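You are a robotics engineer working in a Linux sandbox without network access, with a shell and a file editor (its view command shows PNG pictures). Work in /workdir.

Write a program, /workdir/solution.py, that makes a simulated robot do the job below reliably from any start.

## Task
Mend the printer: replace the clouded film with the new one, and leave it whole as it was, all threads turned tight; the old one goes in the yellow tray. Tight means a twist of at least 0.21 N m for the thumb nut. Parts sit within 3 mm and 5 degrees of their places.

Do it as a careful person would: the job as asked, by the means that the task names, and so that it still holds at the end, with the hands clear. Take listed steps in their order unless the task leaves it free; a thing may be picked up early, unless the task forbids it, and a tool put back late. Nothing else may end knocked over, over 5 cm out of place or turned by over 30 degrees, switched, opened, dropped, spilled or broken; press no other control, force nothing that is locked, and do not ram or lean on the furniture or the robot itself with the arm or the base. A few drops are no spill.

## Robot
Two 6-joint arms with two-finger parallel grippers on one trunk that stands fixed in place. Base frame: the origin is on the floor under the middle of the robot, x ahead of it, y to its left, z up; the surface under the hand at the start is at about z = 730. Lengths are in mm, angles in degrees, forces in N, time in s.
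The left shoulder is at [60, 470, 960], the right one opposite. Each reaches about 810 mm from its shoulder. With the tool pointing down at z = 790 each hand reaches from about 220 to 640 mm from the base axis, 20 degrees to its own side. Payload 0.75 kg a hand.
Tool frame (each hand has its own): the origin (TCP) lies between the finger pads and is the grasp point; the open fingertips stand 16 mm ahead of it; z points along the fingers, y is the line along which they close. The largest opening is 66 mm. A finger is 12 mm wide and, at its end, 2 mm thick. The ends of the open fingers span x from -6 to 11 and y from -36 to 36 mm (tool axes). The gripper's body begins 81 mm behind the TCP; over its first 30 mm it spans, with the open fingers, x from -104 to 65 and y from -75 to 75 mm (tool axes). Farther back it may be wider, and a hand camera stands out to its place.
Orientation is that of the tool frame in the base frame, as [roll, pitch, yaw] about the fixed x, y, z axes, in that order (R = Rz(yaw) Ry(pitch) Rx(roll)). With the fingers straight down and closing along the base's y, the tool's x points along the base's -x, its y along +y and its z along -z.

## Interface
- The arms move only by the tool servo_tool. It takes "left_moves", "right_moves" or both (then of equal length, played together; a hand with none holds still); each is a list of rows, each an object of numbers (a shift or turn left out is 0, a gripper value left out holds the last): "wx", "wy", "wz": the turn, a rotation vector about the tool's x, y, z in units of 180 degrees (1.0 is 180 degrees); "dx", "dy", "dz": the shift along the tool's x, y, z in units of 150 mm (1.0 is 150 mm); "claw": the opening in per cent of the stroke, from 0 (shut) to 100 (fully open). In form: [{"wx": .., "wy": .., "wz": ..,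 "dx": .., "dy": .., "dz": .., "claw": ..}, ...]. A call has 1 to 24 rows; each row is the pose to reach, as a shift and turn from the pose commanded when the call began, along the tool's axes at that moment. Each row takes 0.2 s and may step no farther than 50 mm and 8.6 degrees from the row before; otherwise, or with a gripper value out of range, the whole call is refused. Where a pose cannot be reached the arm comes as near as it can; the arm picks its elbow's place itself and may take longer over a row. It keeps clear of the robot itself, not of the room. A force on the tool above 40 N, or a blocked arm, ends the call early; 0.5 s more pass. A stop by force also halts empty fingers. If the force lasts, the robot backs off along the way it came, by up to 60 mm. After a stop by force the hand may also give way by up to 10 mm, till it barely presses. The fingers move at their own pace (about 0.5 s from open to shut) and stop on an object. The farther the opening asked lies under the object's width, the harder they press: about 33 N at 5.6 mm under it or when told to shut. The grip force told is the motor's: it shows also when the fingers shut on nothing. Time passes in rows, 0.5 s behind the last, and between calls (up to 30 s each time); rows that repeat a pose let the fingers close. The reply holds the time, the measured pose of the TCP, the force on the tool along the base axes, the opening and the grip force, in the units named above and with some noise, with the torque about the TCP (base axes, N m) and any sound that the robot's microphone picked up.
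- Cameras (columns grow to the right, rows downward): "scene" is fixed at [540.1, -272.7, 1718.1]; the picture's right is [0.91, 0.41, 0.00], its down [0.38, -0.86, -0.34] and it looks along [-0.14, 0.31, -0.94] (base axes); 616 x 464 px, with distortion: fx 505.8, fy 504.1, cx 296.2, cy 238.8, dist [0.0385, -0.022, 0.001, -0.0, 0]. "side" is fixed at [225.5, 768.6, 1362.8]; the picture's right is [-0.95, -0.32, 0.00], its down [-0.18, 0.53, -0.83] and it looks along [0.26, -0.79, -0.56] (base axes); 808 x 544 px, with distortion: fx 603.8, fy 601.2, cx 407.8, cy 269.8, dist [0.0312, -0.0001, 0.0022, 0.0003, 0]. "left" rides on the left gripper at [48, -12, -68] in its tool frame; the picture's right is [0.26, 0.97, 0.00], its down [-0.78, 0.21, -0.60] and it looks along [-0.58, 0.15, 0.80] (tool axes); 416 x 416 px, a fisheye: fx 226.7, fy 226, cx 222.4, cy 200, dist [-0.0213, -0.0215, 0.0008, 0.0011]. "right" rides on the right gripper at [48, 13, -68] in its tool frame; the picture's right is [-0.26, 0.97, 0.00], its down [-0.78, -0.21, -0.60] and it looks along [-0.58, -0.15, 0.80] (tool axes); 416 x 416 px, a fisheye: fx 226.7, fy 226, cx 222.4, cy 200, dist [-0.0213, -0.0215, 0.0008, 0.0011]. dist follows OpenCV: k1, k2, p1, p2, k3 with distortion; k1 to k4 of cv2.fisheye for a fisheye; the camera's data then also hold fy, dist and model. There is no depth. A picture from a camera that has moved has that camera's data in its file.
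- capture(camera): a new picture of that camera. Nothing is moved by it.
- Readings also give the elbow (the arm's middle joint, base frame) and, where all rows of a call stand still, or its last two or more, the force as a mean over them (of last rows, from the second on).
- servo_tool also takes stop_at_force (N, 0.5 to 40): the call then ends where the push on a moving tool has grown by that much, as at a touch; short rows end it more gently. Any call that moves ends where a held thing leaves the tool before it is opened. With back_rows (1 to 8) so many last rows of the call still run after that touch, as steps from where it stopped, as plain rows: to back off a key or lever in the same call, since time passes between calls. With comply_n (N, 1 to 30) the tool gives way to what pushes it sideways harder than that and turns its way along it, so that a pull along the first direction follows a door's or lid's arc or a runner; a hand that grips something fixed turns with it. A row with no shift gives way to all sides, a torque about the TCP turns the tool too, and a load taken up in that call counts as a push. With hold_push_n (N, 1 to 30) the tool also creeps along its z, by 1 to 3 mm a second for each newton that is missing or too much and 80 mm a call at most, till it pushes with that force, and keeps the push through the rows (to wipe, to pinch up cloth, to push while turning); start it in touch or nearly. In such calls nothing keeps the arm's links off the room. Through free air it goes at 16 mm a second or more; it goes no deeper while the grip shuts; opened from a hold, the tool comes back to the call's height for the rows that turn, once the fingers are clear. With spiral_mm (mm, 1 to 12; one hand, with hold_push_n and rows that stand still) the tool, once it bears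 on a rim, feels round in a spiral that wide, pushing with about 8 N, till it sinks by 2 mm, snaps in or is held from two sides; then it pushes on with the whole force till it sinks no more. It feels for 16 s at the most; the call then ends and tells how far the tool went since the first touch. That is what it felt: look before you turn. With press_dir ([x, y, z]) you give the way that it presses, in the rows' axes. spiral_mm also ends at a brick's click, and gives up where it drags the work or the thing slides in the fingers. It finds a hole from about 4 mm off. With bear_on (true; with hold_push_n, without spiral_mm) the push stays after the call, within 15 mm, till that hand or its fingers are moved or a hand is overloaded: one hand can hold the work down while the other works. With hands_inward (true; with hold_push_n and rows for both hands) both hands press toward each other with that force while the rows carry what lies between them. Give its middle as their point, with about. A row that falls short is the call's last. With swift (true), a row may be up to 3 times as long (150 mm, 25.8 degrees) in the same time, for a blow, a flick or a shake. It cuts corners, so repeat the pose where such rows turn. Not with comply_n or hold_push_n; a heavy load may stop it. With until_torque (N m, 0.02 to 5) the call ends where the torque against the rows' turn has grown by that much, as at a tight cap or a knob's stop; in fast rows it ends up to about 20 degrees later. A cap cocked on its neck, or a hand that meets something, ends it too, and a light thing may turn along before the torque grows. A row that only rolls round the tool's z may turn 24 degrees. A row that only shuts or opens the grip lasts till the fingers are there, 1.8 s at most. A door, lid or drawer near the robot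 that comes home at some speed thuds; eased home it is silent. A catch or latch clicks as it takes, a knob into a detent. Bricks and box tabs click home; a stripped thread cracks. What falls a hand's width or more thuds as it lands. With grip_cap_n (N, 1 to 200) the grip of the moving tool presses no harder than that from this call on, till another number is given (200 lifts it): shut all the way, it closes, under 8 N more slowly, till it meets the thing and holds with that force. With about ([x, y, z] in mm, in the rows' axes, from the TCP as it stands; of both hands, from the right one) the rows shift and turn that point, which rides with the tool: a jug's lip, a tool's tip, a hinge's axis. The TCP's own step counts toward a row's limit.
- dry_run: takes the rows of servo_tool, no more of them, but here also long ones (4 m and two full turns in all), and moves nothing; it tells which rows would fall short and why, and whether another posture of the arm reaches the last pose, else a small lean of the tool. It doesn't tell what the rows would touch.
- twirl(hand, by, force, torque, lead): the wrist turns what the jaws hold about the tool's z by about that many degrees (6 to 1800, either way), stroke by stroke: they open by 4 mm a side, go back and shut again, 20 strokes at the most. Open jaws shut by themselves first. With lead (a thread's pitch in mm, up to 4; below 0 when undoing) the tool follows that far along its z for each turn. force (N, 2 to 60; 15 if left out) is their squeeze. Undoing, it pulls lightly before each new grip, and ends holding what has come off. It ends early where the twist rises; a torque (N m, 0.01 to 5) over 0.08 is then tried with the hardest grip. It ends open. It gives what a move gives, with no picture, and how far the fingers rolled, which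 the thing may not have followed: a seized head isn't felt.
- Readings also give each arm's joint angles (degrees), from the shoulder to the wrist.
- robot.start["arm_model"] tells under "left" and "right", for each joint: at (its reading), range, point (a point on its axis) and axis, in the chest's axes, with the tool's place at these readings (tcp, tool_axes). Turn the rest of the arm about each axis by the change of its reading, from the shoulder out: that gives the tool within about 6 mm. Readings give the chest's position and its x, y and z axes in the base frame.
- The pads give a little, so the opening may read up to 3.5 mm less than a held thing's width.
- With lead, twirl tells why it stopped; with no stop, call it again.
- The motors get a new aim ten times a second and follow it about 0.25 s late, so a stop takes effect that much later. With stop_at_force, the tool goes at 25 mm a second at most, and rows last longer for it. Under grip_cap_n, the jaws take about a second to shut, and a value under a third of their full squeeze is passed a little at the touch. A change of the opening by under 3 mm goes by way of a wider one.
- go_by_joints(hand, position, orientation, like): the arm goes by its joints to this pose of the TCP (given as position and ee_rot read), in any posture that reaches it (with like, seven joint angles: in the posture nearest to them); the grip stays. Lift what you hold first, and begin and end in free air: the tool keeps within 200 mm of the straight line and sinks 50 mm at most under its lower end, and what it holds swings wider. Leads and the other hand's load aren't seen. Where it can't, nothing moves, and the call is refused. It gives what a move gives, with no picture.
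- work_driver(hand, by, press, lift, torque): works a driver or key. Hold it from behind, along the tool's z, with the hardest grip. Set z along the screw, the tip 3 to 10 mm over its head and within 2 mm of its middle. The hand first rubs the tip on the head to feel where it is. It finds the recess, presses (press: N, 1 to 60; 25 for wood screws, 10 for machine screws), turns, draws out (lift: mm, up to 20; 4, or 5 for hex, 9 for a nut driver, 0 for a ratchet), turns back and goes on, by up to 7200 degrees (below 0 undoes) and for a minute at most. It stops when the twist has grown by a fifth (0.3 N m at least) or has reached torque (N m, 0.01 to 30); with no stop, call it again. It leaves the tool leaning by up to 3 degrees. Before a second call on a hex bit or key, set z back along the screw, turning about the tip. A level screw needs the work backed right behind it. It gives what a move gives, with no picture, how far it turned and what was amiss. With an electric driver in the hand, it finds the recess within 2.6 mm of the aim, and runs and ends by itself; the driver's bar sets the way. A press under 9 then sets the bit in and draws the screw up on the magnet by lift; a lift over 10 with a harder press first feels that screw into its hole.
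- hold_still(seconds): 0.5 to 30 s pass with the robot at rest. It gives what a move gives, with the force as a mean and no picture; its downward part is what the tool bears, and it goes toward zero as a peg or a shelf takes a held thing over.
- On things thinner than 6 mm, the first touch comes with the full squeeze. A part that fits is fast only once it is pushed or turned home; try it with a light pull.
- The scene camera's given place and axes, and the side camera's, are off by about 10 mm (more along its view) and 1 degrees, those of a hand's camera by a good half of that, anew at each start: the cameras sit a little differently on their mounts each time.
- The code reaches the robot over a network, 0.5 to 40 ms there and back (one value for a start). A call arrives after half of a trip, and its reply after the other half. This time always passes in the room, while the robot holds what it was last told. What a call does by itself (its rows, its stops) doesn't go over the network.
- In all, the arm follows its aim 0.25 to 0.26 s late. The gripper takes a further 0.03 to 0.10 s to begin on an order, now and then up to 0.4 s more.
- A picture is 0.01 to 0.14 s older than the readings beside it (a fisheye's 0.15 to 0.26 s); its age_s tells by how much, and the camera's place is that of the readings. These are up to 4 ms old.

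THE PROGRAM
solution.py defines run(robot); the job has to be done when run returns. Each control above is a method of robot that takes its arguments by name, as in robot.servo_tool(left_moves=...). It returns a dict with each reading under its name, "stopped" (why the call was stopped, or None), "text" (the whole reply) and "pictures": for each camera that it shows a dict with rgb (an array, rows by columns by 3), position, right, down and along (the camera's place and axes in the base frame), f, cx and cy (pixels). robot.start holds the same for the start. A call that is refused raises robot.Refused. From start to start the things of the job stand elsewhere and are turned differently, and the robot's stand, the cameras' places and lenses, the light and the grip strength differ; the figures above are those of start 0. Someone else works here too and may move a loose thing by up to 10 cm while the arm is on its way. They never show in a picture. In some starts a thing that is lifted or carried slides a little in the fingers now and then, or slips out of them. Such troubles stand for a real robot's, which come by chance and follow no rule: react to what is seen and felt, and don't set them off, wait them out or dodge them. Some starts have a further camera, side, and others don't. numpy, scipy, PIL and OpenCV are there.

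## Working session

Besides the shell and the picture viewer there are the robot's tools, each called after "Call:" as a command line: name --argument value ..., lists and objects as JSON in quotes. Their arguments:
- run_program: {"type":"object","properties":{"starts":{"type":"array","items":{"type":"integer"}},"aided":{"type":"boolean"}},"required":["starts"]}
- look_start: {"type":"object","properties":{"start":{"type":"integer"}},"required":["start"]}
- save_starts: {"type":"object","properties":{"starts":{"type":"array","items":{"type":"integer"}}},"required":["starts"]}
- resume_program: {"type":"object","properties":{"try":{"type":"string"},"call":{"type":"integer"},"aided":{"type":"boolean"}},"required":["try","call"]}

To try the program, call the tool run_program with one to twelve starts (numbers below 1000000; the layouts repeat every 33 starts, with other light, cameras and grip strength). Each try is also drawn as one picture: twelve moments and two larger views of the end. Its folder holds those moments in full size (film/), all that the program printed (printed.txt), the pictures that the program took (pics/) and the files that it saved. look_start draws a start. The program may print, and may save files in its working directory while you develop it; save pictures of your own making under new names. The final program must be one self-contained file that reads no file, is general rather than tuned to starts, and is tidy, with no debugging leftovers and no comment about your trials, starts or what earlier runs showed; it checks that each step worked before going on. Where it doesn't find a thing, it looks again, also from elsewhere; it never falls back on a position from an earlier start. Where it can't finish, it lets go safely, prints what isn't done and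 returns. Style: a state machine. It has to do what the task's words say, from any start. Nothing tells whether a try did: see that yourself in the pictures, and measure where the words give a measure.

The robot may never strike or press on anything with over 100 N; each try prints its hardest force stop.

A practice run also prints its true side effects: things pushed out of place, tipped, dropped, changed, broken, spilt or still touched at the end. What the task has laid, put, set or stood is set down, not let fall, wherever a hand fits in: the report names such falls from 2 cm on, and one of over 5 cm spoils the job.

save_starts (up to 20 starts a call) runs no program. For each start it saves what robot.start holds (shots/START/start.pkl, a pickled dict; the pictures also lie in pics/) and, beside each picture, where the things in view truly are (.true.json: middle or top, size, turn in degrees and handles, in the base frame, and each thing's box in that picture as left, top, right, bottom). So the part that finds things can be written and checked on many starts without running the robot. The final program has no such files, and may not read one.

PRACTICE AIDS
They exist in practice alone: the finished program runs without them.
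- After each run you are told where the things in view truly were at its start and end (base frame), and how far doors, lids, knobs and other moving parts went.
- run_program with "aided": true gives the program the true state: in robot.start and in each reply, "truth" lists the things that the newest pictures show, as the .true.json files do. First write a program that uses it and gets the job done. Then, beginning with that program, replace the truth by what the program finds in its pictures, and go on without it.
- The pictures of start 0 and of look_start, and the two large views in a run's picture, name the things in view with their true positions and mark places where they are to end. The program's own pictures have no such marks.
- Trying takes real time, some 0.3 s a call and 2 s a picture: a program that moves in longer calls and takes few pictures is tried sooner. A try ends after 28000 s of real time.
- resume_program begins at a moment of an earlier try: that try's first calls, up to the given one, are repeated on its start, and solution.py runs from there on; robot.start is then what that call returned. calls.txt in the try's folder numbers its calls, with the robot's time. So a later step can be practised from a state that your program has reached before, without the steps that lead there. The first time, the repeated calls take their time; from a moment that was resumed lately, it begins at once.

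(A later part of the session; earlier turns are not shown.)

```bash
cd /workdir && ls -la . src dev runs && cat src/10_geom.py src/20_shapes.py
```

```text
.:
total 72
drwxr-xr-x  9 agent agent  4096 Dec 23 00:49 .
drwxr-xr-x 22 root  root   4096 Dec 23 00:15 ..
drwxr-xr-x  2 agent agent  4096 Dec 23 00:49 dev
drwxr-xr-x  2 agent agent  4096 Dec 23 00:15 pics
drwxr-xr-x 10 agent agent  4096 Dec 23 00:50 runs
drwxr-xr-x 35 agent agent  4096 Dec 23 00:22 shots
-rw-r--r--  1 agent agent 33570 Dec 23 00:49 solution.py
drwxr-xr-x  2 agent agent  4096 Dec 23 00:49 src
drwxr-xr-x  3 agent agent  4096 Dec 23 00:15 start0
drwxr-xr-x  2 agent agent  4096 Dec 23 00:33 tmp

dev:
total 52
drwxr-xr-x 2 agent agent 4096 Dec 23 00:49 .
drwxr-xr-x 9 agent agent 4096 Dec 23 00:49 ..
-rw-r--r-- 1 agent agent 2914 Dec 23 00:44 ba.py
-rw-r--r-- 1 agent agent 1980 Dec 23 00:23 base0.py
-rw-r--r-- 1 agent agent 1887 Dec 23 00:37 base1.py
-rw-r--r-- 1 agent agent 2495 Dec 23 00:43 cam0.py
-rw-r--r-- 1 agent agent 4072 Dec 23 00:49 exp1.py
-rw-r--r-- 1 agent agent 2838 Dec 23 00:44 fingerfit.py
-rw-r--r-- 1 agent agent 1920 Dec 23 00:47 fmask.py
-rw-r--r-- 1 agent agent 1907 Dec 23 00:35 kin0.py
-rw-r--r-- 1 agent agent  719 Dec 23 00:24 mont.py
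-rw-r--r-- 1 agent agent 6686 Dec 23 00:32 vis0.py

runs:
total 40
drwxr-xr-x 10 agent agent 4096 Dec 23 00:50 .
drwxr-xr-x  9 agent agent 4096 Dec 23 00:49 ..
drwxr-xr-x  4 agent agent 4096 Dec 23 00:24 003_start0
drwxr-xr-x  4 agent agent 4096 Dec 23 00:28 004_start1
drwxr-xr-x  4 agent agent 4096 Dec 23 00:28 004_start3
drwxr-xr-x  4 agent agent 4096 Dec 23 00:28 004_start7
drwxr-xr-x  4 agent agent 4096 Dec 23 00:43 005_start15
drwxr-xr-x  4 agent agent 4096 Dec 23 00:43 005_start19
drwxr-xr-x  4 agent agent 4096 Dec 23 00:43 005_start5
drwxr-xr-x  4 agent agent 4096 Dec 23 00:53 006_start5

src:
total 44
drwxr-xr-x 2 agent agent  4096 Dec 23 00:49 .
drwxr-xr-x 9 agent agent  4096 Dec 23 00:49 ..
-rw-r--r-- 1 agent agent  3878 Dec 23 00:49 10_geom.py
-rw-r--r-- 1 agent agent  4443 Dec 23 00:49 20_shapes.py
-rw-r--r-- 1 agent agent 11988 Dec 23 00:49 30_vision.py
-rw-r--r-- 1 agent agent  8505 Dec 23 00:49 40_arm.py
import cv2
import numpy as np
from scipy.spatial.transform import Rotation
import pickle, time, sys  #DBG
np.set_printoptions(precision=2, suppress=True, linewidth=250)  #DBG
LOG = {'calls': 0, 'n': 0, 't': 0}  #DBG
def trace(*a): print('[%d %.0fs]' % (LOG['calls'], LOG['t']), *a, file=LOG.get('f') or sys.stdout, flush=True)  #DBG

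# ---------------------------------------------------------------------------
# Poses (4 x 4 matrices, mm and degrees)
# ---------------------------------------------------------------------------


def pose(rotation, position):
    T = np.eye(4)
    T[:3, :3], T[:3, 3] = rotation, position
    return T


def inv(T):
    return pose(T[:3, :3].T, -T[:3, :3].T @ T[:3, 3])


def apply(T, points):
    return np.asarray(points, float) @ T[:3, :3].T + T[:3, 3]


def twist(x):
    """The pose for a shift x[:3] and a rotation vector x[3:]."""
    return pose(cv2.Rodrigues(np.radians(np.array(x[3:], float)))[0], x[:3])


def untwist(T):
    return np.r_[T[:3, 3], Rotation.from_matrix(T[:3, :3]).as_rotvec(degrees=True)]


def shift(x=0.0, y=0.0, z=0.0):
    return pose(np.eye(3), (x, y, z))


def turn_x(angle):
    return twist([0, 0, 0, angle, 0, 0])


def turn_y(angle):
    return twist([0, 0, 0, 0, angle, 0])


def turn_z(angle):
    return twist([0, 0, 0, 0, 0, angle])


def wrap(angle):
    return (angle + 180) % 360 - 180


def norm(v):
    return np.linalg.norm(v, axis=-1)


def lean_of(T):
    """The level rotation vector that tips the vertical into T's z axis."""
    z = T[:3, 2]
    side = np.hypot(z[0], z[1])
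    return np.array([-z[1], z[0], 0]) * np.degrees(np.arctan2(side, z[2])) / max(side, 1e-9)


def leaned(lean):
    return twist(np.r_[0, 0, 0, lean])


def tilt_of(T):
    return np.degrees(np.arccos(np.clip(T[2, 2], -1, 1)))


def yaw_of(T):
    return np.degrees(np.arctan2(T[1, 0] - T[0, 1], T[0, 0] + T[1, 1]))


def levelled(T, z=None):
    return shift(T[0, 3], T[1, 3], T[2, 3] if z is None else z) @ turn_z(yaw_of(T))


def slopes(function, size, step=0.01):
    """The Jacobian at zero of a function of a vector."""
    at_zero = function(np.zeros(size))
    return np.array([function(d) - at_zero for d in np.eye(size) * step]).T / step


DOWN = turn_y(180)

# ---------------------------------------------------------------------------
# Arm kinematics
# ---------------------------------------------------------------------------

UPPER_ARM, UPPER_BEND, FOREARM, HAND = 305.85, 11.23, 300.0, 199.7
JOINT_LOW = np.array([-170, -100, 24, -150, 12, -172])
JOINT_HIGH = np.array([170, 66, 172, 150, 122, 172])


class Chain:
    """Waist, shoulder, elbow and a three-joint wrist."""

    def __init__(self, shoulder, sense):
        self.shoulder, self.sense = np.array(shoulder, float), sense

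    def forward(self, q):
        s = self.sense
        return (shift(*self.shoulder) @ turn_z(s * q[0]) @ turn_y(q[1] + UPPER_BEND) @ shift(z=UPPER_ARM)
                @ turn_y(q[2] - UPPER_BEND) @ shift(z=FOREARM)
                @ turn_z(s * q[3]) @ turn_y(q[4]) @ turn_z(s * q[5]) @ shift(z=HAND))

    def inverse(self, T):
        x, y, z = T[:3, 3] - HAND * T[:3, 2] - self.shoulder
        cosine = (x * x + y * y + z * z - UPPER_ARM ** 2 - FOREARM ** 2) / (2 * UPPER_ARM * FOREARM)
        elbow = np.arccos(np.clip(cosine, -1, 1))
        upper = (np.arctan2(np.hypot(x, y), z)
                 - np.arctan2(FOREARM * np.sin(elbow), UPPER_ARM + FOREARM * np.cos(elbow)))
        waist, upper, elbow = np.degrees([np.arctan2(y, x), upper, elbow])
        R = (turn_z(waist) @ turn_y(upper + elbow))[:3, :3].T @ T[:3, :3]
        a, b, c = np.degrees([np.arctan2(R[1, 2], R[0, 2]), np.arccos(np.clip(R[2, 2], -1, 1)),
                              np.arctan2(R[2, 1], -R[2, 0])])
        s = self.sense
        return np.array([s * waist, upper - UPPER_BEND, elbow + UPPER_BEND, s * a, b, s * c])


# ---------------------------------------------------------------------------
# Shapes of the things. The printer's frame has its origin on the deck midway
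# between the studs, x toward the tower and y along the studs; each part has
# its origin in the middle of its underside and the same axes when mounted.
# ---------------------------------------------------------------------------

OTHER, RED, BLUE, BLACK, CREAM, STEEL, WHITE, GREEN, YELLOW, UNSURE = range(10)


class Shape:
    """A body made of upright prisms: (outline, bottom, top, material)."""

    def __init__(self, *prisms):
        self.prisms = prisms
        normals, offsets, first, edges = [], [], [], []
        for outline, bottom, top, _ in prisms:
            along = np.roll(outline, -1, 0) - outline
            outward = np.c_[along[:, 1], -along[:, 0]] / norm(along)[:, None]
            first.append(len(normals))
            normals += [(a, b, 0) for a, b in outward] + [(0, 0, 1), (0, 0, -1)]
            offsets += list((outward * outline).sum(1)) + [top, -bottom]
            low, high = (np.c_[outline, np.full(len(outline), z)] for z in (bottom, top))
            edges += [np.stack(ends, 1) for ends in
                      ((low, np.roll(low, -1, 0)), (high, np.roll(high, -1, 0)), (low, high))]
        self.normals, self.offsets, self.first = np.array(normals, float), np.array(offsets, float), first
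        self.edges = np.concatenate(edges)
        self.materials = np.array([p[3] for p in prisms])

    def cast(self, T, rays):
        """Distance and material that camera rays meet, with the body at T in the camera's frame."""
        rate = rays @ T[:3, :3] @ self.normals.T
        rate[np.abs(rate) < 1e-9] = 1e-9
        t = (self.offsets - self.normals @ inv(T)[:3, 3]) / rate
        enter = np.maximum.reduceat(np.where(rate < 0, t, -np.inf), self.first, 1)
        leave = np.minimum.reduceat(np.where(rate > 0, t, np.inf), self.first, 1)
        enter[(enter > leave) | (enter < 0)] = np.inf
        return enter.min(1), np.where(np.isfinite(enter.min(1)), self.materials[enter.argmin(1)], OTHER)

    def distance(self, T, points):
        """A lower bound of each point's distance from the body at T (negative inside)."""
        outside = apply(inv(T), points) @ self.normals.T - self.offsets
        return np.maximum.reduceat(outside, self.first, 1).min(1)


def box(x0, x1, y0, y1, bottom, top, material):
    return np.array([(x0, y0), (x1, y0), (x1, y1), (x0, y1)], float), bottom, top, material


def disc(x, y, radius, bottom, top, material, sides=12):
    a = np.arange(sides) * 2 * np.pi / sides
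    return np.c_[x + radius * np.cos(a), y + radius * np.sin(a)], bottom, top, material


def ring(x_out, y_out, x_in, y_in, *rest):
    return [box(-x_out, -x_in, -y_out, y_out, *rest), box(x_in, x_out, -y_out, y_out, *rest),
            box(-x_in, x_in, y_in, y_out, *rest), box(-x_in, x_in, -y_out, -y_in, *rest)]


DECK, STUD_Y, STUD_TOP, FILM_TOP, FRAME_TOP, NUT_HEIGHT = 60.0, 86.0, 44.0, 6.0, 32.0, 20.0
CARRIER = [*ring(48, 98, 38, 64, 0, 6, BLUE), box(-68, -48, -16.7, 16.7, 0, 20, BLUE)]
NEW_FILM = Shape(*CARRIER)
OLD_FILM = Shape(*CARRIER, box(-38, 38, -64, 64, 0, 1.8, CREAM))
FRAME = Shape(*ring(46.8, 73.9, 38.7, 64.4, 0, 26, BLACK),
              box(-13.9, 13.9, 73.9, 98, 0, 26, BLACK), box(-13.9, 13.9, -98, -73.9, 0, 26, BLACK))
NUT = Shape(disc(0, 0, 13.9, 5, 20, RED, 24), disc(0, 0, 9, 0, 5, UNSURE))
TRAY = Shape(*ring(80, 120, 74, 114, 0, 25, YELLOW), box(-74, 74, -114, 114, 0, 4, YELLOW))
PRINTER = Shape(box(-70.5, 114.3, -104, 104, -3, 0, STEEL), box(-72, 116.7, -106, 106, -58, -3, WHITE),
                box(92.5, 111.2, -21.6, 21.6, 0, 155, BLACK),
                box(76, 94, -18, 18, 118, 148, UNSURE), box(86, 94, -6, 6, 0, 155, UNSURE),
                *[disc(0, y, 3.2, 0, STUD_TOP, UNSURE, 6) for y in (-STUD_Y, STUD_Y)])

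# One finger in the tool's frame, with y counted from its pad: cross-sections
# (z, x from, x to, y from, y to) and three straight edges of its outline.
FINGER = np.array([(16, -0.5, 8.5, 0, 2.5), (-25, -15.5, 16, 4, 22.5), (-36, -19, 20, 5, 23),
                   (-40.5, -21, 24, 5.5, 40.5), (-54.5, -25, 22.5, 7, 33), (-80, -20, 14, 8.5, 33)])
FINGER_EDGES = np.array([[(2.47, -0.15, 16.69), (-3.02, 0.16, 14.11)],
                         [(-4.18, 0.76, 8.14), (-24.36, 6.48, -48.52)],
                         [(9.40, 4.24, 11.46), (15.72, 17.61, -19.11)]])
```

```bash
cd /workdir && cat src/30_vision.py
```

```text
# ---------------------------------------------------------------------------
# Pictures
# ---------------------------------------------------------------------------

MAT_COLOUR = np.array([80, 135, 108])

# CONTRAST[a, b] weighs red, green and blue so that material a comes out above b.
CONTRAST = np.zeros((10, 10, 3), np.float32)
for _a, _others, _weights in [
        (RED, [OTHER, BLUE, BLACK, CREAM, STEEL, WHITE, GREEN, YELLOW], (1, -1, 0)),
        (BLUE, [OTHER, BLACK, CREAM, STEEL, WHITE, GREEN, YELLOW], (-0.4, -0.6, 1)),
        (BLACK, [OTHER, CREAM, STEEL, WHITE, GREEN, YELLOW], (-1 / 3, -1 / 3, -1 / 3)),
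        (YELLOW, [OTHER, STEEL, WHITE, GREEN], (1, 0, -1)),
        (GREEN, [STEEL, WHITE], (-1, 1, 0))]:
    CONTRAST[_a, _others], CONTRAST[_others, _a] = _weights, np.negative(_weights)


def sample(image, pixels):
    p = pixels.astype(np.float32)
    return cv2.remap(image, p[..., 0], p[..., 1], cv2.INTER_LINEAR)


class View:
    """One picture: its lens, its colours sorted into materials, and the camera's pose."""

    def __init__(self, picture):
        self.focal = np.array([picture["f"], picture.get("fy", picture["f"])])
        self.centre = np.array([picture["cx"], picture["cy"]])
        self.dist = np.array(picture.get("dist", np.zeros(5)))
        self.fisheye = picture.get("model") == "fisheye"
        axes = np.array([picture[k] for k in ("right", "down", "along")]).T
        self.pose = pose(Rotation.from_matrix(axes).as_matrix(), picture["position"])
        self.image = self.balanced(picture["rgb"])
        self.labels = self.labelled(self.image)
        rows, columns = self.labels.shape
        self.pixels = np.stack(np.meshgrid(np.arange(columns), np.arange(rows)), -1)
        self.hide([])

    @staticmethod
    def balanced(rgb):
        """The picture with brightness and colour cast set by the green mat."""
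        image = cv2.GaussianBlur(np.asarray(rgb, np.float32), (0, 0), 0.7)
        r, g, b = cv2.split(image)
        mat = (g - r > 0.2 * g + 4) & (g > b + 4)
        if mat.sum() > 500:
            image *= (MAT_COLOUR / np.percentile(image[mat], 70, axis=0)).astype(np.float32)
        return image

    @staticmethod
    def labelled(image):
        r, g, b = cv2.split(image)
        light = (r + g + b) / 3
        labels = np.full(light.shape, OTHER, np.uint8)
        labels[light < 58] = BLACK
        labels[(g - r > 0.22 * g + 3) & (g > b)] = GREEN
        labels[(np.minimum(r, g) - b > 0.13 * g) & (light > 120) & (r < 1.12 * g)] = CREAM
        labels[(np.minimum(r, g) - b > 0.45 * g + 4) & (r < 1.3 * g)] = YELLOW
        labels[b - np.maximum(r, g) > 0.2 * b + 5] = BLUE
        labels[r - np.maximum(g, b) > 0.45 * r + 6] = RED
        return labels

    def hide(self, hulls):
        """Rule out convex bodies (camera frame); self.free is the distance to what is ruled out."""
        seen = np.zeros(self.labels.shape, np.uint8)
        seen[2:-2, 2:-2] = 1
        if self.fisheye:
            seen[norm(self.pixels - self.centre) > 1.025 * self.focal[0]] = 0
        mix = np.linspace(0, 1, 6)[:, None, None, None]
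        for corners in hulls:
            points = (corners[:, None] * mix + corners[None] * (1 - mix)).reshape(-1, 3)
            points = points[points[:, 2] > (0.05 if self.fisheye else 0.6) * norm(points)]
            if len(points):
                cv2.fillConvexPoly(seen, cv2.convexHull(np.round(self.project(points)).astype(np.int32)), 0)
        self.free = cv2.distanceTransform(seen, cv2.DIST_L2, 3)

    def stretch(self, radius):
        k, s = self.dist, radius * radius
        return 1 + s * (k[0] + s * (k[1] + (s * (k[2] + s * k[3]) if self.fisheye else 0)))

    def project(self, points):
        side = np.hypot(points[..., 0], points[..., 1]) + 1e-9
        radius = np.arctan2(side, points[..., 2])
        radius = np.minimum(radius, 1.6) if self.fisheye else np.tan(np.minimum(radius, 1.0))
        return points[..., :2] * (radius * self.stretch(radius) / side)[..., None] * self.focal + self.centre

    def rays(self, pixels):
        xy = (pixels - self.centre) / self.focal
        radius = side = norm(xy) + 1e-9
        for _ in range(8):
            radius = np.minimum(side / self.stretch(radius), 1.6)
        angle = radius if self.fisheye else np.arctan(radius)
        return np.concatenate([xy * (np.sin(angle) / side)[..., None], np.cos(angle)[..., None]], -1)

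    def at(self, image, pixels):
        p = np.clip(np.round(pixels).astype(int), 0, np.array(image.shape[1::-1]) - 1)
        return image[p[..., 1], p[..., 0]]

    def across(self, points, directions):
        """Pixels of points on edges, and the unit normals of those edges in the picture."""
        pixels = self.project(points)
        along = self.project(points + directions * 1e-4) - pixels
        along /= norm(along)[:, None] + 1e-12
        return pixels, np.c_[along[:, 1], -along[:, 0]]

    def find_edges(self, pixels, normals, weights, reach):
        """Where the weighted colour drops, within reach along each normal; and whether it does."""
        t = np.arange(-reach - 3, reach + 3.1, 0.5)
        line = pixels[:, None] + normals[:, None] * t[:, None]
        colour = sample(self.image, line)
        value, light = (colour * weights[:, None]).sum(2), colour.mean(2)
        drop = (value[:, :-4] - value[:, 4:]) * (sample(self.free, line)[:, 2:-2] > 2)
        share = drop / (np.maximum(light[:, :-4], light[:, 4:]) + 15)
        t = t[2:-2]
        peak = (drop[:, 4:-4] >= drop[:, 3:-5]) & (drop[:, 4:-4] > drop[:, 5:-3])
        score = peak * share[:, 4:-4] * np.exp(-0.5 * (t[4:-4] / reach) ** 2)
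        row, best = np.arange(len(pixels)), score.argmax(1) + 4
        near = best[:, None] + np.arange(-4, 5)
        mass = np.maximum(drop[row[:, None], near] - 0.5 * drop[row, best][:, None], 1e-6)
        found = pixels + normals * ((mass * t[near]).sum(1) / mass.sum(1))[:, None]
        return found, (score.max(1) > 0) & (share[row, best] > 0.08)


def cast(bodies, rays):
    depth, material = np.full(len(rays), np.inf), np.zeros(len(rays), int)
    for shape, T in bodies:
        d, m = shape.cast(T, rays)
        material, depth = np.where(d < depth, m, material), np.minimum(d, depth)
    return depth, material


def visible_edges(view, shape, T, bodies, gap=4):
    """Points of a shape's edges where the picture should change from one material to another."""
    ends = apply(T, shape.edges)
    length = norm(ends[:, 1] - ends[:, 0]) * view.focal[0] / np.maximum(norm(ends.mean(1)), 40)
    count = np.round(length / gap + 0.3).astype(int)
    edge = np.repeat(np.arange(len(count)), count)
    part = (np.arange(len(edge)) - np.repeat(np.cumsum(count) - count, count) + 0.5) / count[edge]
    direction = ends[edge, 1] - ends[edge, 0]
    points = ends[edge, 0] + direction * part[:, None]
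    pixels, normals = view.across(points, direction)
    keep = (points[:, 2] > 5) & (view.at(view.free, pixels) > 4)
    points, pixels, normals, edge = points[keep], pixels[keep], normals[keep], edge[keep]
    beside = pixels[:, None] + normals[:, None] * np.array([-2.5, -0.15, 0.15, 2.5])[:, None]
    depth, material = (a.reshape(-1, 4) for a in cast(bodies, view.rays(beside).reshape(-1, 3)))
    weights = CONTRAST[material[:, 1], material[:, 2]]
    keep = ((np.abs(depth[:, 1:3].min(1) - norm(points)) < 1 + 0.004 * norm(points)) & weights.any(1)
            & (material[:, 0] == material[:, 1]) & (material[:, 2] == material[:, 3]))
    return points[keep], pixels[keep], normals[keep], weights[keep], edge[keep]


def solve_pose(view, T, points, found, normals, scale, guess, belief):
    """Move T so that its points lie on the found edges; belief is the information on the guess."""
    for _ in range(4):
        seen = apply(T, points)
        pixels = view.project(seen)
        miss = ((pixels - found) * normals).sum(1)
        rate = np.stack([((view.project(seen + 0.01 * axis) - pixels) * normals).sum(1) * 100
                         for axis in T[:3, :3].T], 1)
        J = np.c_[rate, np.radians(np.cross(points, rate))]
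        weight = 1 / (1 + (miss / scale) ** 2) ** 2 / max(scale, 1.0) ** 2
        information = J.T @ (J * weight[:, None])
        pull = J.T @ (weight * miss) + belief @ untwist(inv(guess) @ T)
        T = T @ twist(-np.linalg.solve(information + belief, pull))
    return T, miss, information


def spread(*sigmas):
    return np.diag(1 / np.square(sigmas))


class Fit:
    """The pose (camera frame) at which a group of shapes best matches the picture's edges."""

    def __init__(self, view, group, guess, belief, others=(), reaches=(8, 5, 3, 2, 2), start=None):
        self.pose = guess if start is None else start
        self.quality, self.count, self.information = 0.0, 0, np.zeros((6, 6))
        for reach in reaches:
            bodies = [(shape, self.pose @ T) for shape, T in group]
            lists = [visible_edges(view, shape, T, bodies + list(others)) for shape, T in bodies]
            points, pixels, normals, weights, _ = (np.concatenate(a) for a in zip(*lists))
            if len(points) < 8:
                self.quality, self.count = 0.0, 0
                return
            found, ok = view.find_edges(pixels, normals, weights, reach)
            self.pose, miss, self.information = solve_pose(
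                view, self.pose, apply(inv(self.pose), points[ok]), found[ok], normals[ok],
                reach / 2, guess, belief)
            self.count = int((np.abs(miss) < 1.2).sum())
            self.quality = self.count / len(points)
        view.marks = getattr(view, 'marks', []) + [(found[ok], normals[ok], miss, pixels[~ok])]  #DBG


def aim_roughly(view, bodies, span=9):
    """The turn of the camera's frame that best lays the bodies over their colours."""
    rays = view.rays(view.pixels[::4, ::4].reshape(-1, 2))
    material = cast(bodies, rays)[1]
    keep = np.flatnonzero(np.isin(material, [RED, BLUE, CREAM, BLACK]))
    keep = keep[::1 + len(keep) // 1000]
    rays, material = rays[keep], material[keep]
    weight = 1 / np.sqrt(np.bincount(material, minlength=1)[material])

    def score(turn):
        pixels = view.project(apply(turn, rays))
        return weight @ np.where(view.at(view.free, pixels) > 0, view.at(view.labels, pixels) == material, 0.4)

    angles = np.arange(-span, span + 1)
    return max((leaned([a, b, c]) for a in angles for b in angles for c in (-8, -4, 0, 4, 8)), key=score)


def finger_hulls(width):
    corners = np.array([[(x, y + width / 2, s[0]) for x in s[1:3] for y in s[3:]] for s in FINGER])
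    return [corners[i:i + 2].reshape(-1, 3) * (1, side, 1) for side in (-1, 1) for i in range(len(FINGER) - 1)]


def fit_mount(shots, nominal):
    """The camera's pose on the tool, from pictures (view, opening) of the fingers; and the fit's quality."""
    best = nominal, 0.0
    for ahead in (0, 12, -12):
        T = inv(nominal @ shift(z=ahead))
        for reach in (24, 24, 14, 8, 4, 3):
            lists = []
            for view, width in shots:
                for side in (-1, 1):
                    for (a, b), count, way in zip(FINGER_EDGES, (6, 30, 20), (-side, -side, side)):
                        points = (np.linspace(a, b, count) + (0, width / 2, 0)) * (1, side, 1)
                        pixels, normals = view.across(apply(T, points), T[:3, :3] @ ((b - a) * (1, side, 1)) * way)
                        dark = np.tile(CONTRAST[OTHER, BLACK], (count, 1))
                        lists.append((points, *view.find_edges(pixels, -normals, dark, reach), normals))
            points, found, ok, normals = (np.concatenate(a) for a in zip(*lists))
            T, miss, _ = solve_pose(view, T, points[ok], found[ok], normals[ok], reach / 2,
                                    inv(nominal), spread(8, 8, 8, 0.8, 0.8, 0.8))
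        best = max(best, (inv(T), (np.abs(miss) < 0.8).sum() / len(ok)), key=lambda b: b[1])
        if best[1] > 0.9:
            break
    return best
```

```bash
cd /workdir && cat src/40_arm.py dev/exp1.py; tail -60 solution.py
```

```text
# ---------------------------------------------------------------------------
# Moving an arm
# ---------------------------------------------------------------------------

FULL_OPEN = 66.0
# How far each joint's command must lie below or above its reading before friction lets it move.
FRICTION_BAND = np.array([[-0.16, -1.30, -0.40, -0.20, -0.26, -0.18],
                          [0.13, 0.52, 0.48, 0.22, 0.16, 0.18]])


class Trouble(Exception):
    """A step did not work."""


class Arm:
    """One arm. Poses are true ones: the readings corrected by what the hand's camera has shown."""

    def __init__(self, link, name):
        self.link, self.name = link, name
        model = link.reading["arm_model"][name]
        self.chain = Chain(np.add(link.reading["chest position"], model["point"][1]), np.sign(model["axis"][0][2]))
        self.side = 1 if name == "left" else -1
        self.error = np.zeros(6)
        self.mount = None
        self.read()
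        self.forget_command()

    def get(self, key):
        return self.link.reading[f"{self.name}_{key}"]

    def read(self):
        """Join the joint readings with the finer reading of the tool's position."""
        q = np.delete(np.array(self.get("joint angles"), float), 2)
        J = slopes(lambda d: self.chain.forward(q + d)[:3, 3], 6)
        miss = self.get("position") - self.chain.forward(q)[:3, 3]
        self.q = q + J.T @ np.linalg.solve(J @ J.T + 6 * np.eye(3), miss)
        self.width = self.get("gripper_width")

    def forget_command(self):
        """After the robot has set its own aim, assume that it lies where the arm is."""
        self.band = FRICTION_BAND.copy()
        self.command = self.q + self.band.mean(0)

    @property
    def pose(self):
        return self.chain.forward(self.q + self.error)

    def joints_for(self, T):
        return wrap(self.chain.inverse(T) - self.error)

    def margin(self, T):
        """Degrees left to the nearest joint limit at this pose."""
        q = self.joints_for(T)
        return min((q - JOINT_LOW).min(), (JOINT_HIGH - q).min())

    def line(self, A, B, step, turn=7.0):
        """Poses from A to B, easing in and out, rolling the way that the wrist allows."""
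        a, b = A @ DOWN, B @ DOWN
        change = self.joints_for(B) - self.joints_for(A)
        allowed = self.chain.sense * (change[0] - change[5])
        yaw = allowed + wrap(yaw_of(b) - yaw_of(a) - allowed)
        lean, way = lean_of(b) - lean_of(a), B[:3, 3] - A[:3, 3]
        count = int(np.ceil(max(norm(way) / step, np.hypot(yaw, norm(lean)) / turn, 0.1)))
        paces = np.r_[1.0] if count == 1 else np.r_[0.5, np.ones(count - 1), 0.5, 0.15]
        return [shift(*(A[:3, 3] + way * f)) @ leaned(lean_of(a) + lean * f) @ turn_z(yaw_of(a) + yaw * f) @ DOWN
                for f in np.cumsum(paces) / paces.sum()]

    def send(self, commands, width=None, **options):
        """Play joint commands as rows of servo_tool; tell why it stopped early, if it did."""
        limit = 3 if options.get("swift") else 1
        steps, last = [], self.command
        for q in commands:
            x = untwist(inv(self.chain.forward(last)) @ self.chain.forward(q))
            count = int(max(norm(x[:3]) / 48, norm(x[3:]) / 8.3) / limit) + 1
            steps += list(np.linspace(last, q, count + 1)[1:])
            last = q
        for i in range(0, len(steps), 24):
            origin, rows = inv(self.chain.forward(self.command)), []
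            for q in steps[i:i + 24]:
                x = untwist(origin @ self.chain.forward(q)) / (150, 150, 150, 180, 180, 180)
                rows.append(dict(zip(("dx", "dy", "dz", "wx", "wy", "wz"), map(float, x))))
                if width is not None:
                    rows[-1]["claw"] = float(np.clip(100 * width / FULL_OPEN, 0, 100))
                self.command = q
            stopped = self.link.call("servo_tool", **{self.name + "_moves": rows}, **options)["stopped"]
            if stopped:
                self.forget_command()
                return stopped
        return None

    def follow(self, poses, rest=1, free=True, **options):
        """Go through poses, leading each joint by its friction; in free air, learn that lead."""
        commands, last, lead, way = [], self.q, self.command - self.q, np.zeros(6)
        lead = np.clip(lead, *self.band)
        for T in poses:
            q = self.joints_for(T)
            if min((q - JOINT_LOW).min(), (JOINT_HIGH - q).min()) < -3:
                trace('beyond reach', q, T[:3, 3])  #DBG
                raise Trouble(f"a pose lies beyond the {self.name} arm's reach")
            moves = np.abs(q - last) > 0.025
            way = np.where(moves, np.sign(q - last), way)
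            lead = np.where(moves, np.where(way > 0, self.band[1], self.band[0]), lead)
            last = np.where(moves, q, last)
            commands.append(last + lead)
        stopped = self.send(commands + commands[-1:] * rest, **options)
        if free and not stopped:
            lead, width = self.command - self.q, FRICTION_BAND[1] - FRICTION_BAND[0]
            for j in np.flatnonzero(way):
                near = int(way[j] > 0)
                edge = np.clip(lead[j], *(FRICTION_BAND[near, j] + np.array([-1, 1]) * (0.8 + 0.5 * width[j])))
                across = np.clip((edge - self.band[1 - near, j]) * way[j], 0.6 * width[j], 1.2 * width[j])
                self.band[near, j], self.band[1 - near, j] = edge, edge - way[j] * across
        return stopped

    def move(self, *targets, step=35.0, **options):
        poses = [self.pose]
        for T in targets:
            poses += self.line(poses[-1], T, step)
        return self.follow(poses[1:], **options)

    def settle(self, T, within=0.4, tries=4):
        """Creep up on a pose in free air."""
        for _ in range(tries):
            miss = self.pose[:3, 3] - T[:3, 3]
            trace('   settle', miss, untwist(inv(T) @ self.pose)[3:], self.joints_for(T) - self.q)  #DBG
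            if norm(miss * (1, 1, 0.35)) < within and norm(untwist(inv(T) @ self.pose)[3:]) < within:
                return
            self.move(T)

    def grip(self, width, rest=3, **options):
        self.command = self.q + np.clip(self.command - self.q, *self.band)
        return self.send([self.command] * rest, width=width, **options)

    def hulls(self):
        """Convex bodies (base frame) that cover the hand and the arm."""
        def block(*spans):
            return np.array([(x, y, z) for x in spans[0] for y in spans[1] for z in spans[2]], float)

        hand = finger_hulls(self.width) + [block((-30, 35), (-75, 75), (-125, -75)),
                                           block((-135, 70), (-35, 35), (-160, -60))]
        joint = block(*[(-45, 45)] * 3)
        bones = apply(self.pose, [(0, 0, -150), (0, 0, -HAND)]).tolist() + [self.get("elbow"), self.chain.shoulder]
        return [apply(self.pose, h) for h in hand] + [np.r_[joint + a, joint + b] for a, b in zip(bones, bones[1:])]


class Link:
    """The robot, its latest readings and its two arms."""

    def __init__(self, robot):
        self.robot, self.reading = robot, dict(robot.start)
        self.arms = [Arm(self, "left"), Arm(self, "right")]

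    def call(self, control, **arguments):
        reply = getattr(self.robot, control)(**arguments)
        LOG['calls'] += 1; LOG['t'] = reply.get('time', LOG['t'])  #DBG
        if reply.get('truth'): LOG['truth'] = reply['truth']  #DBG
        extra = [l for l in reply['text'].split('\n') if not l.startswith(('left_', 'right_', 'time', 'chest', 'taken')) and 'joints allow' not in l]  #DBG
        if extra or reply['stopped']: trace('  reply', control, reply['stopped'], extra)  #DBG
        if "time" in reply:
            self.reading.update(reply)
            for arm in self.arms:
                arm.read()
        return reply

    def capture(self, camera):
        """A view with the robot itself ruled out."""
        picture = self.call("capture", camera=camera)["pictures"][camera]
        view = View(picture)
        LOG['n'] += 1; view.n = LOG['n']; view.picture = picture; view.camera = camera  #DBG
        hulls = []
        for arm in self.arms:
            if arm.name != camera:
                hulls += arm.hulls()
            elif arm.mount is not None:
                view.pose = arm.pose @ arm.mount
                hulls += [apply(arm.pose, h) for h in finger_hulls(arm.width)]
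        view.hide([apply(inv(view.pose), h) for h in hulls])
        return view


class Calibration:
    """A Kalman filter on the printer's place (x, y, z, yaw) and each joint's offset and play."""
    PLAY = np.array([0.12, 0.08, 0.08, 0.2, 0.2, 0.15])
    def __init__(self, arms, printer):
        self.arms = arms
        self.x = np.r_[printer[:3, 3], yaw_of(printer), np.zeros(24)]
        self.P = np.diag(np.square(np.r_[30, 30, 3, 8, np.tile(np.r_[1.3, 0.8, 0.8, 3.5, 1.5, 4.5, self.PLAY], 2)]))
    def printer(self, x=None):
        x = self.x if x is None else x
        return shift(*x[:3]) @ turn_z(x[3])
    def error(self, arm, x):
        return x[4:].reshape(2, 2, 6)[self.arms.index(arm)].sum(0)
    def predict(self, arm):
        play = 10 + 12 * self.arms.index(arm) + np.arange(6)
        keep = np.ones(28); keep[play] = 0.5
        self.x *= keep; self.P *= np.outer(keep, keep); self.P[play, play] += 0.75 * self.PLAY ** 2
        def seen(x): return inv(arm.chain.forward(arm.q + self.error(arm, x)) @ arm.mount) @ self.printer(x)
        T = seen(self.x)
        H = slopes(lambda d: untwist(inv(T) @ seen(self.x + d)), 28)
        return T, H, np.linalg.inv(4 * H @ self.P @ H.T + np.diag([1, 1, 1, .1, .1, .1]))
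    def update(self, T, H, fit):
        noise = np.linalg.inv(fit.information / 8 + 1e-4 * np.eye(6)) + np.diag(np.square([.15, .15, .15, .04, .04, .04]))
        gain = self.P @ H.T @ np.linalg.inv(H @ self.P @ H.T + noise)
        self.x += gain @ untwist(inv(T) @ fit.pose); self.P -= gain @ H @ self.P
        for arm in self.arms: arm.error = self.error(arm, self.x)

class X:
    def __init__(s,robot):
        LOG['f']=open('log.txt','w');s.link=Link(robot);s.L,s.R=s.link.arms
        c=[t for t in robot.start['truth'] if t['name']=='small printer'][0]['centre']
        s.cal=Calibration(s.link.arms,shift(c[0]-22,c[1],790))
        s.group={'p':(PRINTER,shift()),'film':(OLD_FILM,shift()),'frame':(FRAME,shift(z=6)),1:(NUT,shift(0,86,32)),-1:(NUT,shift(0,-86,32))}
    def save(s,view,tag):
        arm=[a for a in s.link.arms if a.name==view.camera][0]
        pickle.dump(dict(pic=view.picture,cam=view.camera,tag=tag,pose=view.pose,mount=arm.mount,width=arm.width,free=view.free>0,printer=s.cal.printer(),truth=LOG.get('truth'),group=list(s.group)),open(f'snap{view.n:03d}.pkl','wb'))
    def snap(s,arm,tag):
        v=s.link.capture(arm.name);s.save(v,tag);return v
    def truth(s,name):
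        trace('TRUTH',[(t['centre'],t['yaw'],t['tilt']) for t in LOG['truth'] if t['name']==name])
    def look(s,arm,rough=False,tag='view'):
        view=s.link.capture(arm.name)
        for k in range(2 if rough else 1):
            P0=s.cal.P.copy();T,H,belief=s.cal.predict(arm);g=list(s.group.values())
            start=aim_roughly(view,[(a,T@b) for a,b in g])@T if rough and k==0 else T
            fit=Fit(view,g,T,belief,start=start,reaches=(10,7,5,3,2,2) if rough else (5,3,2,2))
            trace('look',view.n,arm.name,round(fit.quality,2),fit.count,untwist(inv(T)@fit.pose))
            if fit.quality>.5: s.cal.update(T,H,fit)
            if rough and k==0: s.cal.P=P0
        view.pose=arm.pose@arm.mount;s.save(view,tag);return view
    def home(s,arm): arm.move(shift(330,s.cal.x[1]+arm.side*380,1000)@DOWN)
    def calibrate(s):
        for arm in s.link.arms:
            arm.move(shift(380,s.cal.x[1]+arm.side*330,1100)@turn_y(-55)@DOWN);shots=[]
            for w in (48,66):
                arm.grip(w);v=s.link.capture(arm.name);shots.append((v,arm.width))
            arm.mount,q=fit_mount(shots,inv(arm.pose)@v.pose);trace('mount',q,arm.mount[:3,3]);s.home(arm)
        for arm in s.link.arms:
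            k=arm.side
            for i,(p,yaw) in enumerate([((-70,k*70,190),-k*20),((-70,k*50,110),-k*20),((-10,k*150,130),-k*70)]):
                arm.move(s.cal.printer()@shift(*p)@turn_z(yaw)@turn_y(-10)@DOWN,rest=2);s.look(arm,i==0)
            s.home(arm)
        trace(s.cal.x)
    def show(s,arm,tag=''):
        trace(tag,arm.name,untwist(inv(s.cal.printer())@arm.pose@DOWN),'F',arm.get('contact_force'),'T',arm.get('torque'),'w',arm.width,arm.get('grip_force'),'q',arm.q)
        keep = np.ones(28); keep[play] = 0.5
        self.x *= keep; self.P *= np.outer(keep, keep); self.P[play, play] += 0.75 * self.PLAY ** 2
        def seen(x): return inv(arm.chain.forward(arm.q + self.error(arm, x)) @ arm.mount) @ self.printer(x)
        T = seen(self.x)
        H = slopes(lambda d: untwist(inv(T) @ seen(self.x + d)), 28)
        return T, H, np.linalg.inv(4 * H @ self.P @ H.T + np.diag([1, 1, 1, .1, .1, .1]))
    def update(self, T, H, fit):
        noise = np.linalg.inv(fit.information / 8 + 1e-4 * np.eye(6)) + np.diag(np.square([.15, .15, .15, .04, .04, .04]))
        gain = self.P @ H.T @ np.linalg.inv(H @ self.P @ H.T + noise)
        self.x += gain @ untwist(inv(T) @ fit.pose); self.P -= gain @ H @ self.P
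        for arm in self.arms: arm.error = self.error(arm, self.x)

class X:
    def __init__(s,robot):
        LOG['f']=open('log.txt','w');s.link=Link(robot);s.L,s.R=s.link.arms
        c=[t for t in robot.start['truth'] if t['name']=='small printer'][0]['centre']
        s.cal=Calibration(s.link.arms,shift(c[0]-22,c[1],790))
        s.group={'p':(PRINTER,shift()),'film':(OLD_FILM,shift()),'frame':(FRAME,shift(z=6)),1:(NUT,shift(0,86,32)),-1:(NUT,shift(0,-86,32))}
    def save(s,view,tag):
        arm=[a for a in s.link.arms if a.name==view.camera][0]
        pickle.dump(dict(pic=view.picture,cam=view.camera,tag=tag,pose=view.pose,mount=arm.mount,width=arm.width,free=view.free>0,printer=s.cal.printer(),truth=LOG.get('truth'),group=list(s.group)),open(f'snap{view.n:03d}.pkl','wb'))
    def snap(s,arm,tag):
        v=s.link.capture(arm.name);s.save(v,tag);return v
    def truth(s,name):
        trace('TRUTH',[(t['centre'],t['yaw'],t['tilt']) for t in LOG['truth'] if t['name']==name])
    def look(s,arm,rough=False,tag='view'):
        view=s.link.capture(arm.name)
        for k in range(2 if rough else 1):
            P0=s.cal.P.copy();T,H,belief=s.cal.predict(arm);g=list(s.group.values())
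            start=aim_roughly(view,[(a,T@b) for a,b in g])@T if rough and k==0 else T
            fit=Fit(view,g,T,belief,start=start,reaches=(10,7,5,3,2,2) if rough else (5,3,2,2))
            trace('look',view.n,arm.name,round(fit.quality,2),fit.count,untwist(inv(T)@fit.pose))
            if fit.quality>.5: s.cal.update(T,H,fit)
            if rough and k==0: s.cal.P=P0
        view.pose=arm.pose@arm.mount;s.save(view,tag);return view
    def home(s,arm): arm.move(shift(330,s.cal.x[1]+arm.side*380,1000)@DOWN)
    def calibrate(s):
        for arm in s.link.arms:
            arm.move(shift(380,s.cal.x[1]+arm.side*330,1100)@turn_y(-55)@DOWN);shots=[]
            for w in (48,66):
                arm.grip(w);v=s.link.capture(arm.name);shots.append((v,arm.width))
            arm.mount,q=fit_mount(shots,inv(arm.pose)@v.pose);trace('mount',q,arm.mount[:3,3]);s.home(arm)
        for arm in s.link.arms:
            k=arm.side
            for i,(p,yaw) in enumerate([((-70,k*70,190),-k*20),((-70,k*50,110),-k*20),((-10,k*150,130),-k*70)]):
                arm.move(s.cal.printer()@shift(*p)@turn_z(yaw)@turn_y(-10)@DOWN,rest=2);s.look(arm,i==0)
            s.home(arm)
        trace(s.cal.x)
    def show(s,arm,tag=''):
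        trace(tag,arm.name,untwist(inv(s.cal.printer())@arm.pose@DOWN),'F',arm.get('contact_force'),'T',arm.get('torque'),'w',arm.width,arm.get('grip_force'),'q',arm.q)
def run(robot):
    s=X(robot);s.calibrate();a=s.R;P=s.cal.printer
    s.L.move(P()@shift(-120,90,70)@turn_z(-50)@turn_y(-30)@DOWN);s.look(s.L)
    G=shift(0,-86,32+22)@turn_z(-90)@DOWN
    a.move(shift(z=80)@P()@G,shift(z=25)@P()@G,width=45,rest=2);s.look(a);a.settle(shift(z=25)@P()@G,tries=6);s.look(a)
    a.move(P()@G,step=10);a.settle(P()@G);s.look(a);s.show(a)
    for i in range(12):
        r=s.link.call('twirl',hand='right',by=-360,force=20,lead=-1.0);a.forget_command();s.show(a);s.snap(a,'tw');s.truth('thumb nut')
        if a.get('grip_force')>5: break
    a.move(shift(z=25)@a.pose,step=8,free=False);s.show(a);s.snap(a,'held');s.snap(s.L,'held');s.truth('thumb nut')
```

```bash
cd /workdir && ls runs/006_start5 && cut -c1-700 runs/006_start5/log.txt | head -120
```

```text
calls.txt
film
film.png
log.txt
pics
printed.txt
snap005.pkl
snap006.pkl
snap007.pkl
snap008.pkl
snap009.pkl
snap010.pkl
snap011.pkl
snap012.pkl
snap013.pkl
snap014.pkl
snap015.pkl
snap016.pkl
snap017.pkl
snap018.pkl
solution.py
[5 6s] mount 0.9866071428571429 [ 49.76 -13.59 -73.04]
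[11 14s] mount 0.9821428571428571 [ 41.08  15.52 -69.01]
[14 20s] look 5 left 0.91 247 [-5.4   7.09 -5.71 -0.27  2.1   1.75]
[14 20s] look 5 left 0.91 247 [0.16 0.12 0.1  0.04 0.13 0.01]
[16 22s] look 6 left 0.91 318 [ 1.13 -0.15  0.21  0.06  0.25  0.07]
[18 25s] look 7 left 0.91 236 [ 0.21 -3.12  0.58 -0.27  0.25 -0.03]
[21 32s] look 8 right 0.98 246 [-0.19 -3.31  1.68  0.28 -2.03 -2.56]
[21 32s] look 8 right 0.98 246 [ 0.44  0.29 -0.15  0.19 -0.52  0.02]
[23 34s] look 9 right 0.97 335 [ 0.08 -0.25 -0.44 -0.01 -0.12  0.01]
[25 38s] look 10 right 0.93 264 [0.05 1.97 1.27 0.38 0.19 0.04]
[26 41s] [383.92  24.11 788.84  -0.5    1.21   0.15  -0.19  -2.35  -1.07  -0.42  -0.03   0.01   0.01  -0.07   0.03   0.    -0.85  -0.07  -0.01   1.7    0.9   -2.57  -0.03   0.01   0.01  -0.06   0.05   0.  ]
[28 44s] look 11 left 0.92 286 [ 1.34 -0.54  0.53 -0.02 -0.14  0.29]
[30 49s] look 12 right 0.94 255 [-0.78 -0.64 -0.54 -0.39  0.18 -0.12]
[30 49s]    settle [ 0.38  1.22 -0.53] [-0.39  0.02  0.05] [-0.16 -0.1   0.07  0.31  0.28 -0.3 ]
[31 50s]    settle [-1.53 -0.02 -1.38] [ 0.11 -0.31  0.1 ] [-0.17 -0.12 -0.06  0.1  -0.14 -0.3 ]
[32 51s]    settle [0.69 1.14 0.46] [-0.07  0.24  0.05] [ 0.02 -0.08  0.23 -0.1   0.08 -0.  ]
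[33 52s]    settle [ 0.54 -1.24 -1.37] [-0.07 -0.24 -0.01] [ 0.05 -0.06 -0.16  0.21  0.08 -0.  ]
[34 53s]    settle [-0.95  0.69  0.74] [ 0.08 -0.12 -0.34] [-0.13 -0.05  0.24  0.01 -0.33  0.2 ]
[35 54s]    settle [0.46 0.68 1.04] [ 0.08  0.19 -0.08] [ 0.06 -0.03  0.26 -0.19 -0.12  0.2 ]
[37 54s] look 13 right 0.93 249 [-0.28  0.12 -0.12 -0.21  0.19 -0.07]
[38 56s]    settle [-1.17 -1.08 -0.41] [-0.15 -0.14  0.48] [-0.11  0.28 -0.59  0.22  0.3  -0.67]
[39 57s]    settle [ 0.07 -0.14 -0.56] [ 0.36  0.13 -0.04] [ 0.16 -0.12  0.1  -0.39 -0.11  0.33]
[40 57s] look 14 right 0.94 271 [ 0.12  0.52  0.35 -0.15  0.2  -0.07]
[40 57s]  right [ -0.23 -86.61  53.04  -0.24   0.36 -89.96] F [-12.2, -15.3, 1.3] T [0.21, -0.26, 0.0] w 44.9 0.0 q [ 52.39  40.72  70.22  -1.3   68.51 144.5 ]
[41 99s]   reply twirl None ['fingers rolled: -360.0', 'strokes: 4']
[41 99s]  right [  -0.57  -86.54   52.93   -0.36   -0.41 -162.33] F [-2.1, -1.1, -0.3] T [0.08, 0.0, -0.03] w 63.2 0.2 q [  52.57   40.85   70.02   -1.71   68.79 -142.8 ]
[42 99s] TRUTH [([383.0, 111.0, 832.0], -90.0, 0), ([383.0, -61.0, 833.0], -88.0, 0)]
[43 126s]   reply twirl the arm has no room for the strokes ['fingers rolled: -43.0', 'strokes: 3', 'stopped: the arm has no room for the strokes']
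[43 126s]  right [  -0.14  -86.35   53.45    0.09   -0.64 -152.47] F [5.1, 6.1, 1.6] T [-0.13, 0.14, -0.06] w 26.5 18.9 q [  52.69   40.79   70.01   -2.1    68.71 -152.4 ]
[44 126s] TRUTH [([383.0, 111.0, 832.0], -90.0, 0), ([383.0, -61.0, 833.0], -44.0, 0)]
[45 128s]  right [  -6.67  -87.85   57.12   -2.44   -1.67 -151.59] F [-6.3, -5.1, -25.4] T [0.42, -0.23, 0.0] w 26.1 32.1 q [  52.95   40.83   69.21   -1.52   71.39 -153.2 ]
[47 128s] TRUTH [([382.0, 110.0, 832.0], -92.0, 1), ([376.0, -62.0, 836.0], -44.0, 1)]
```

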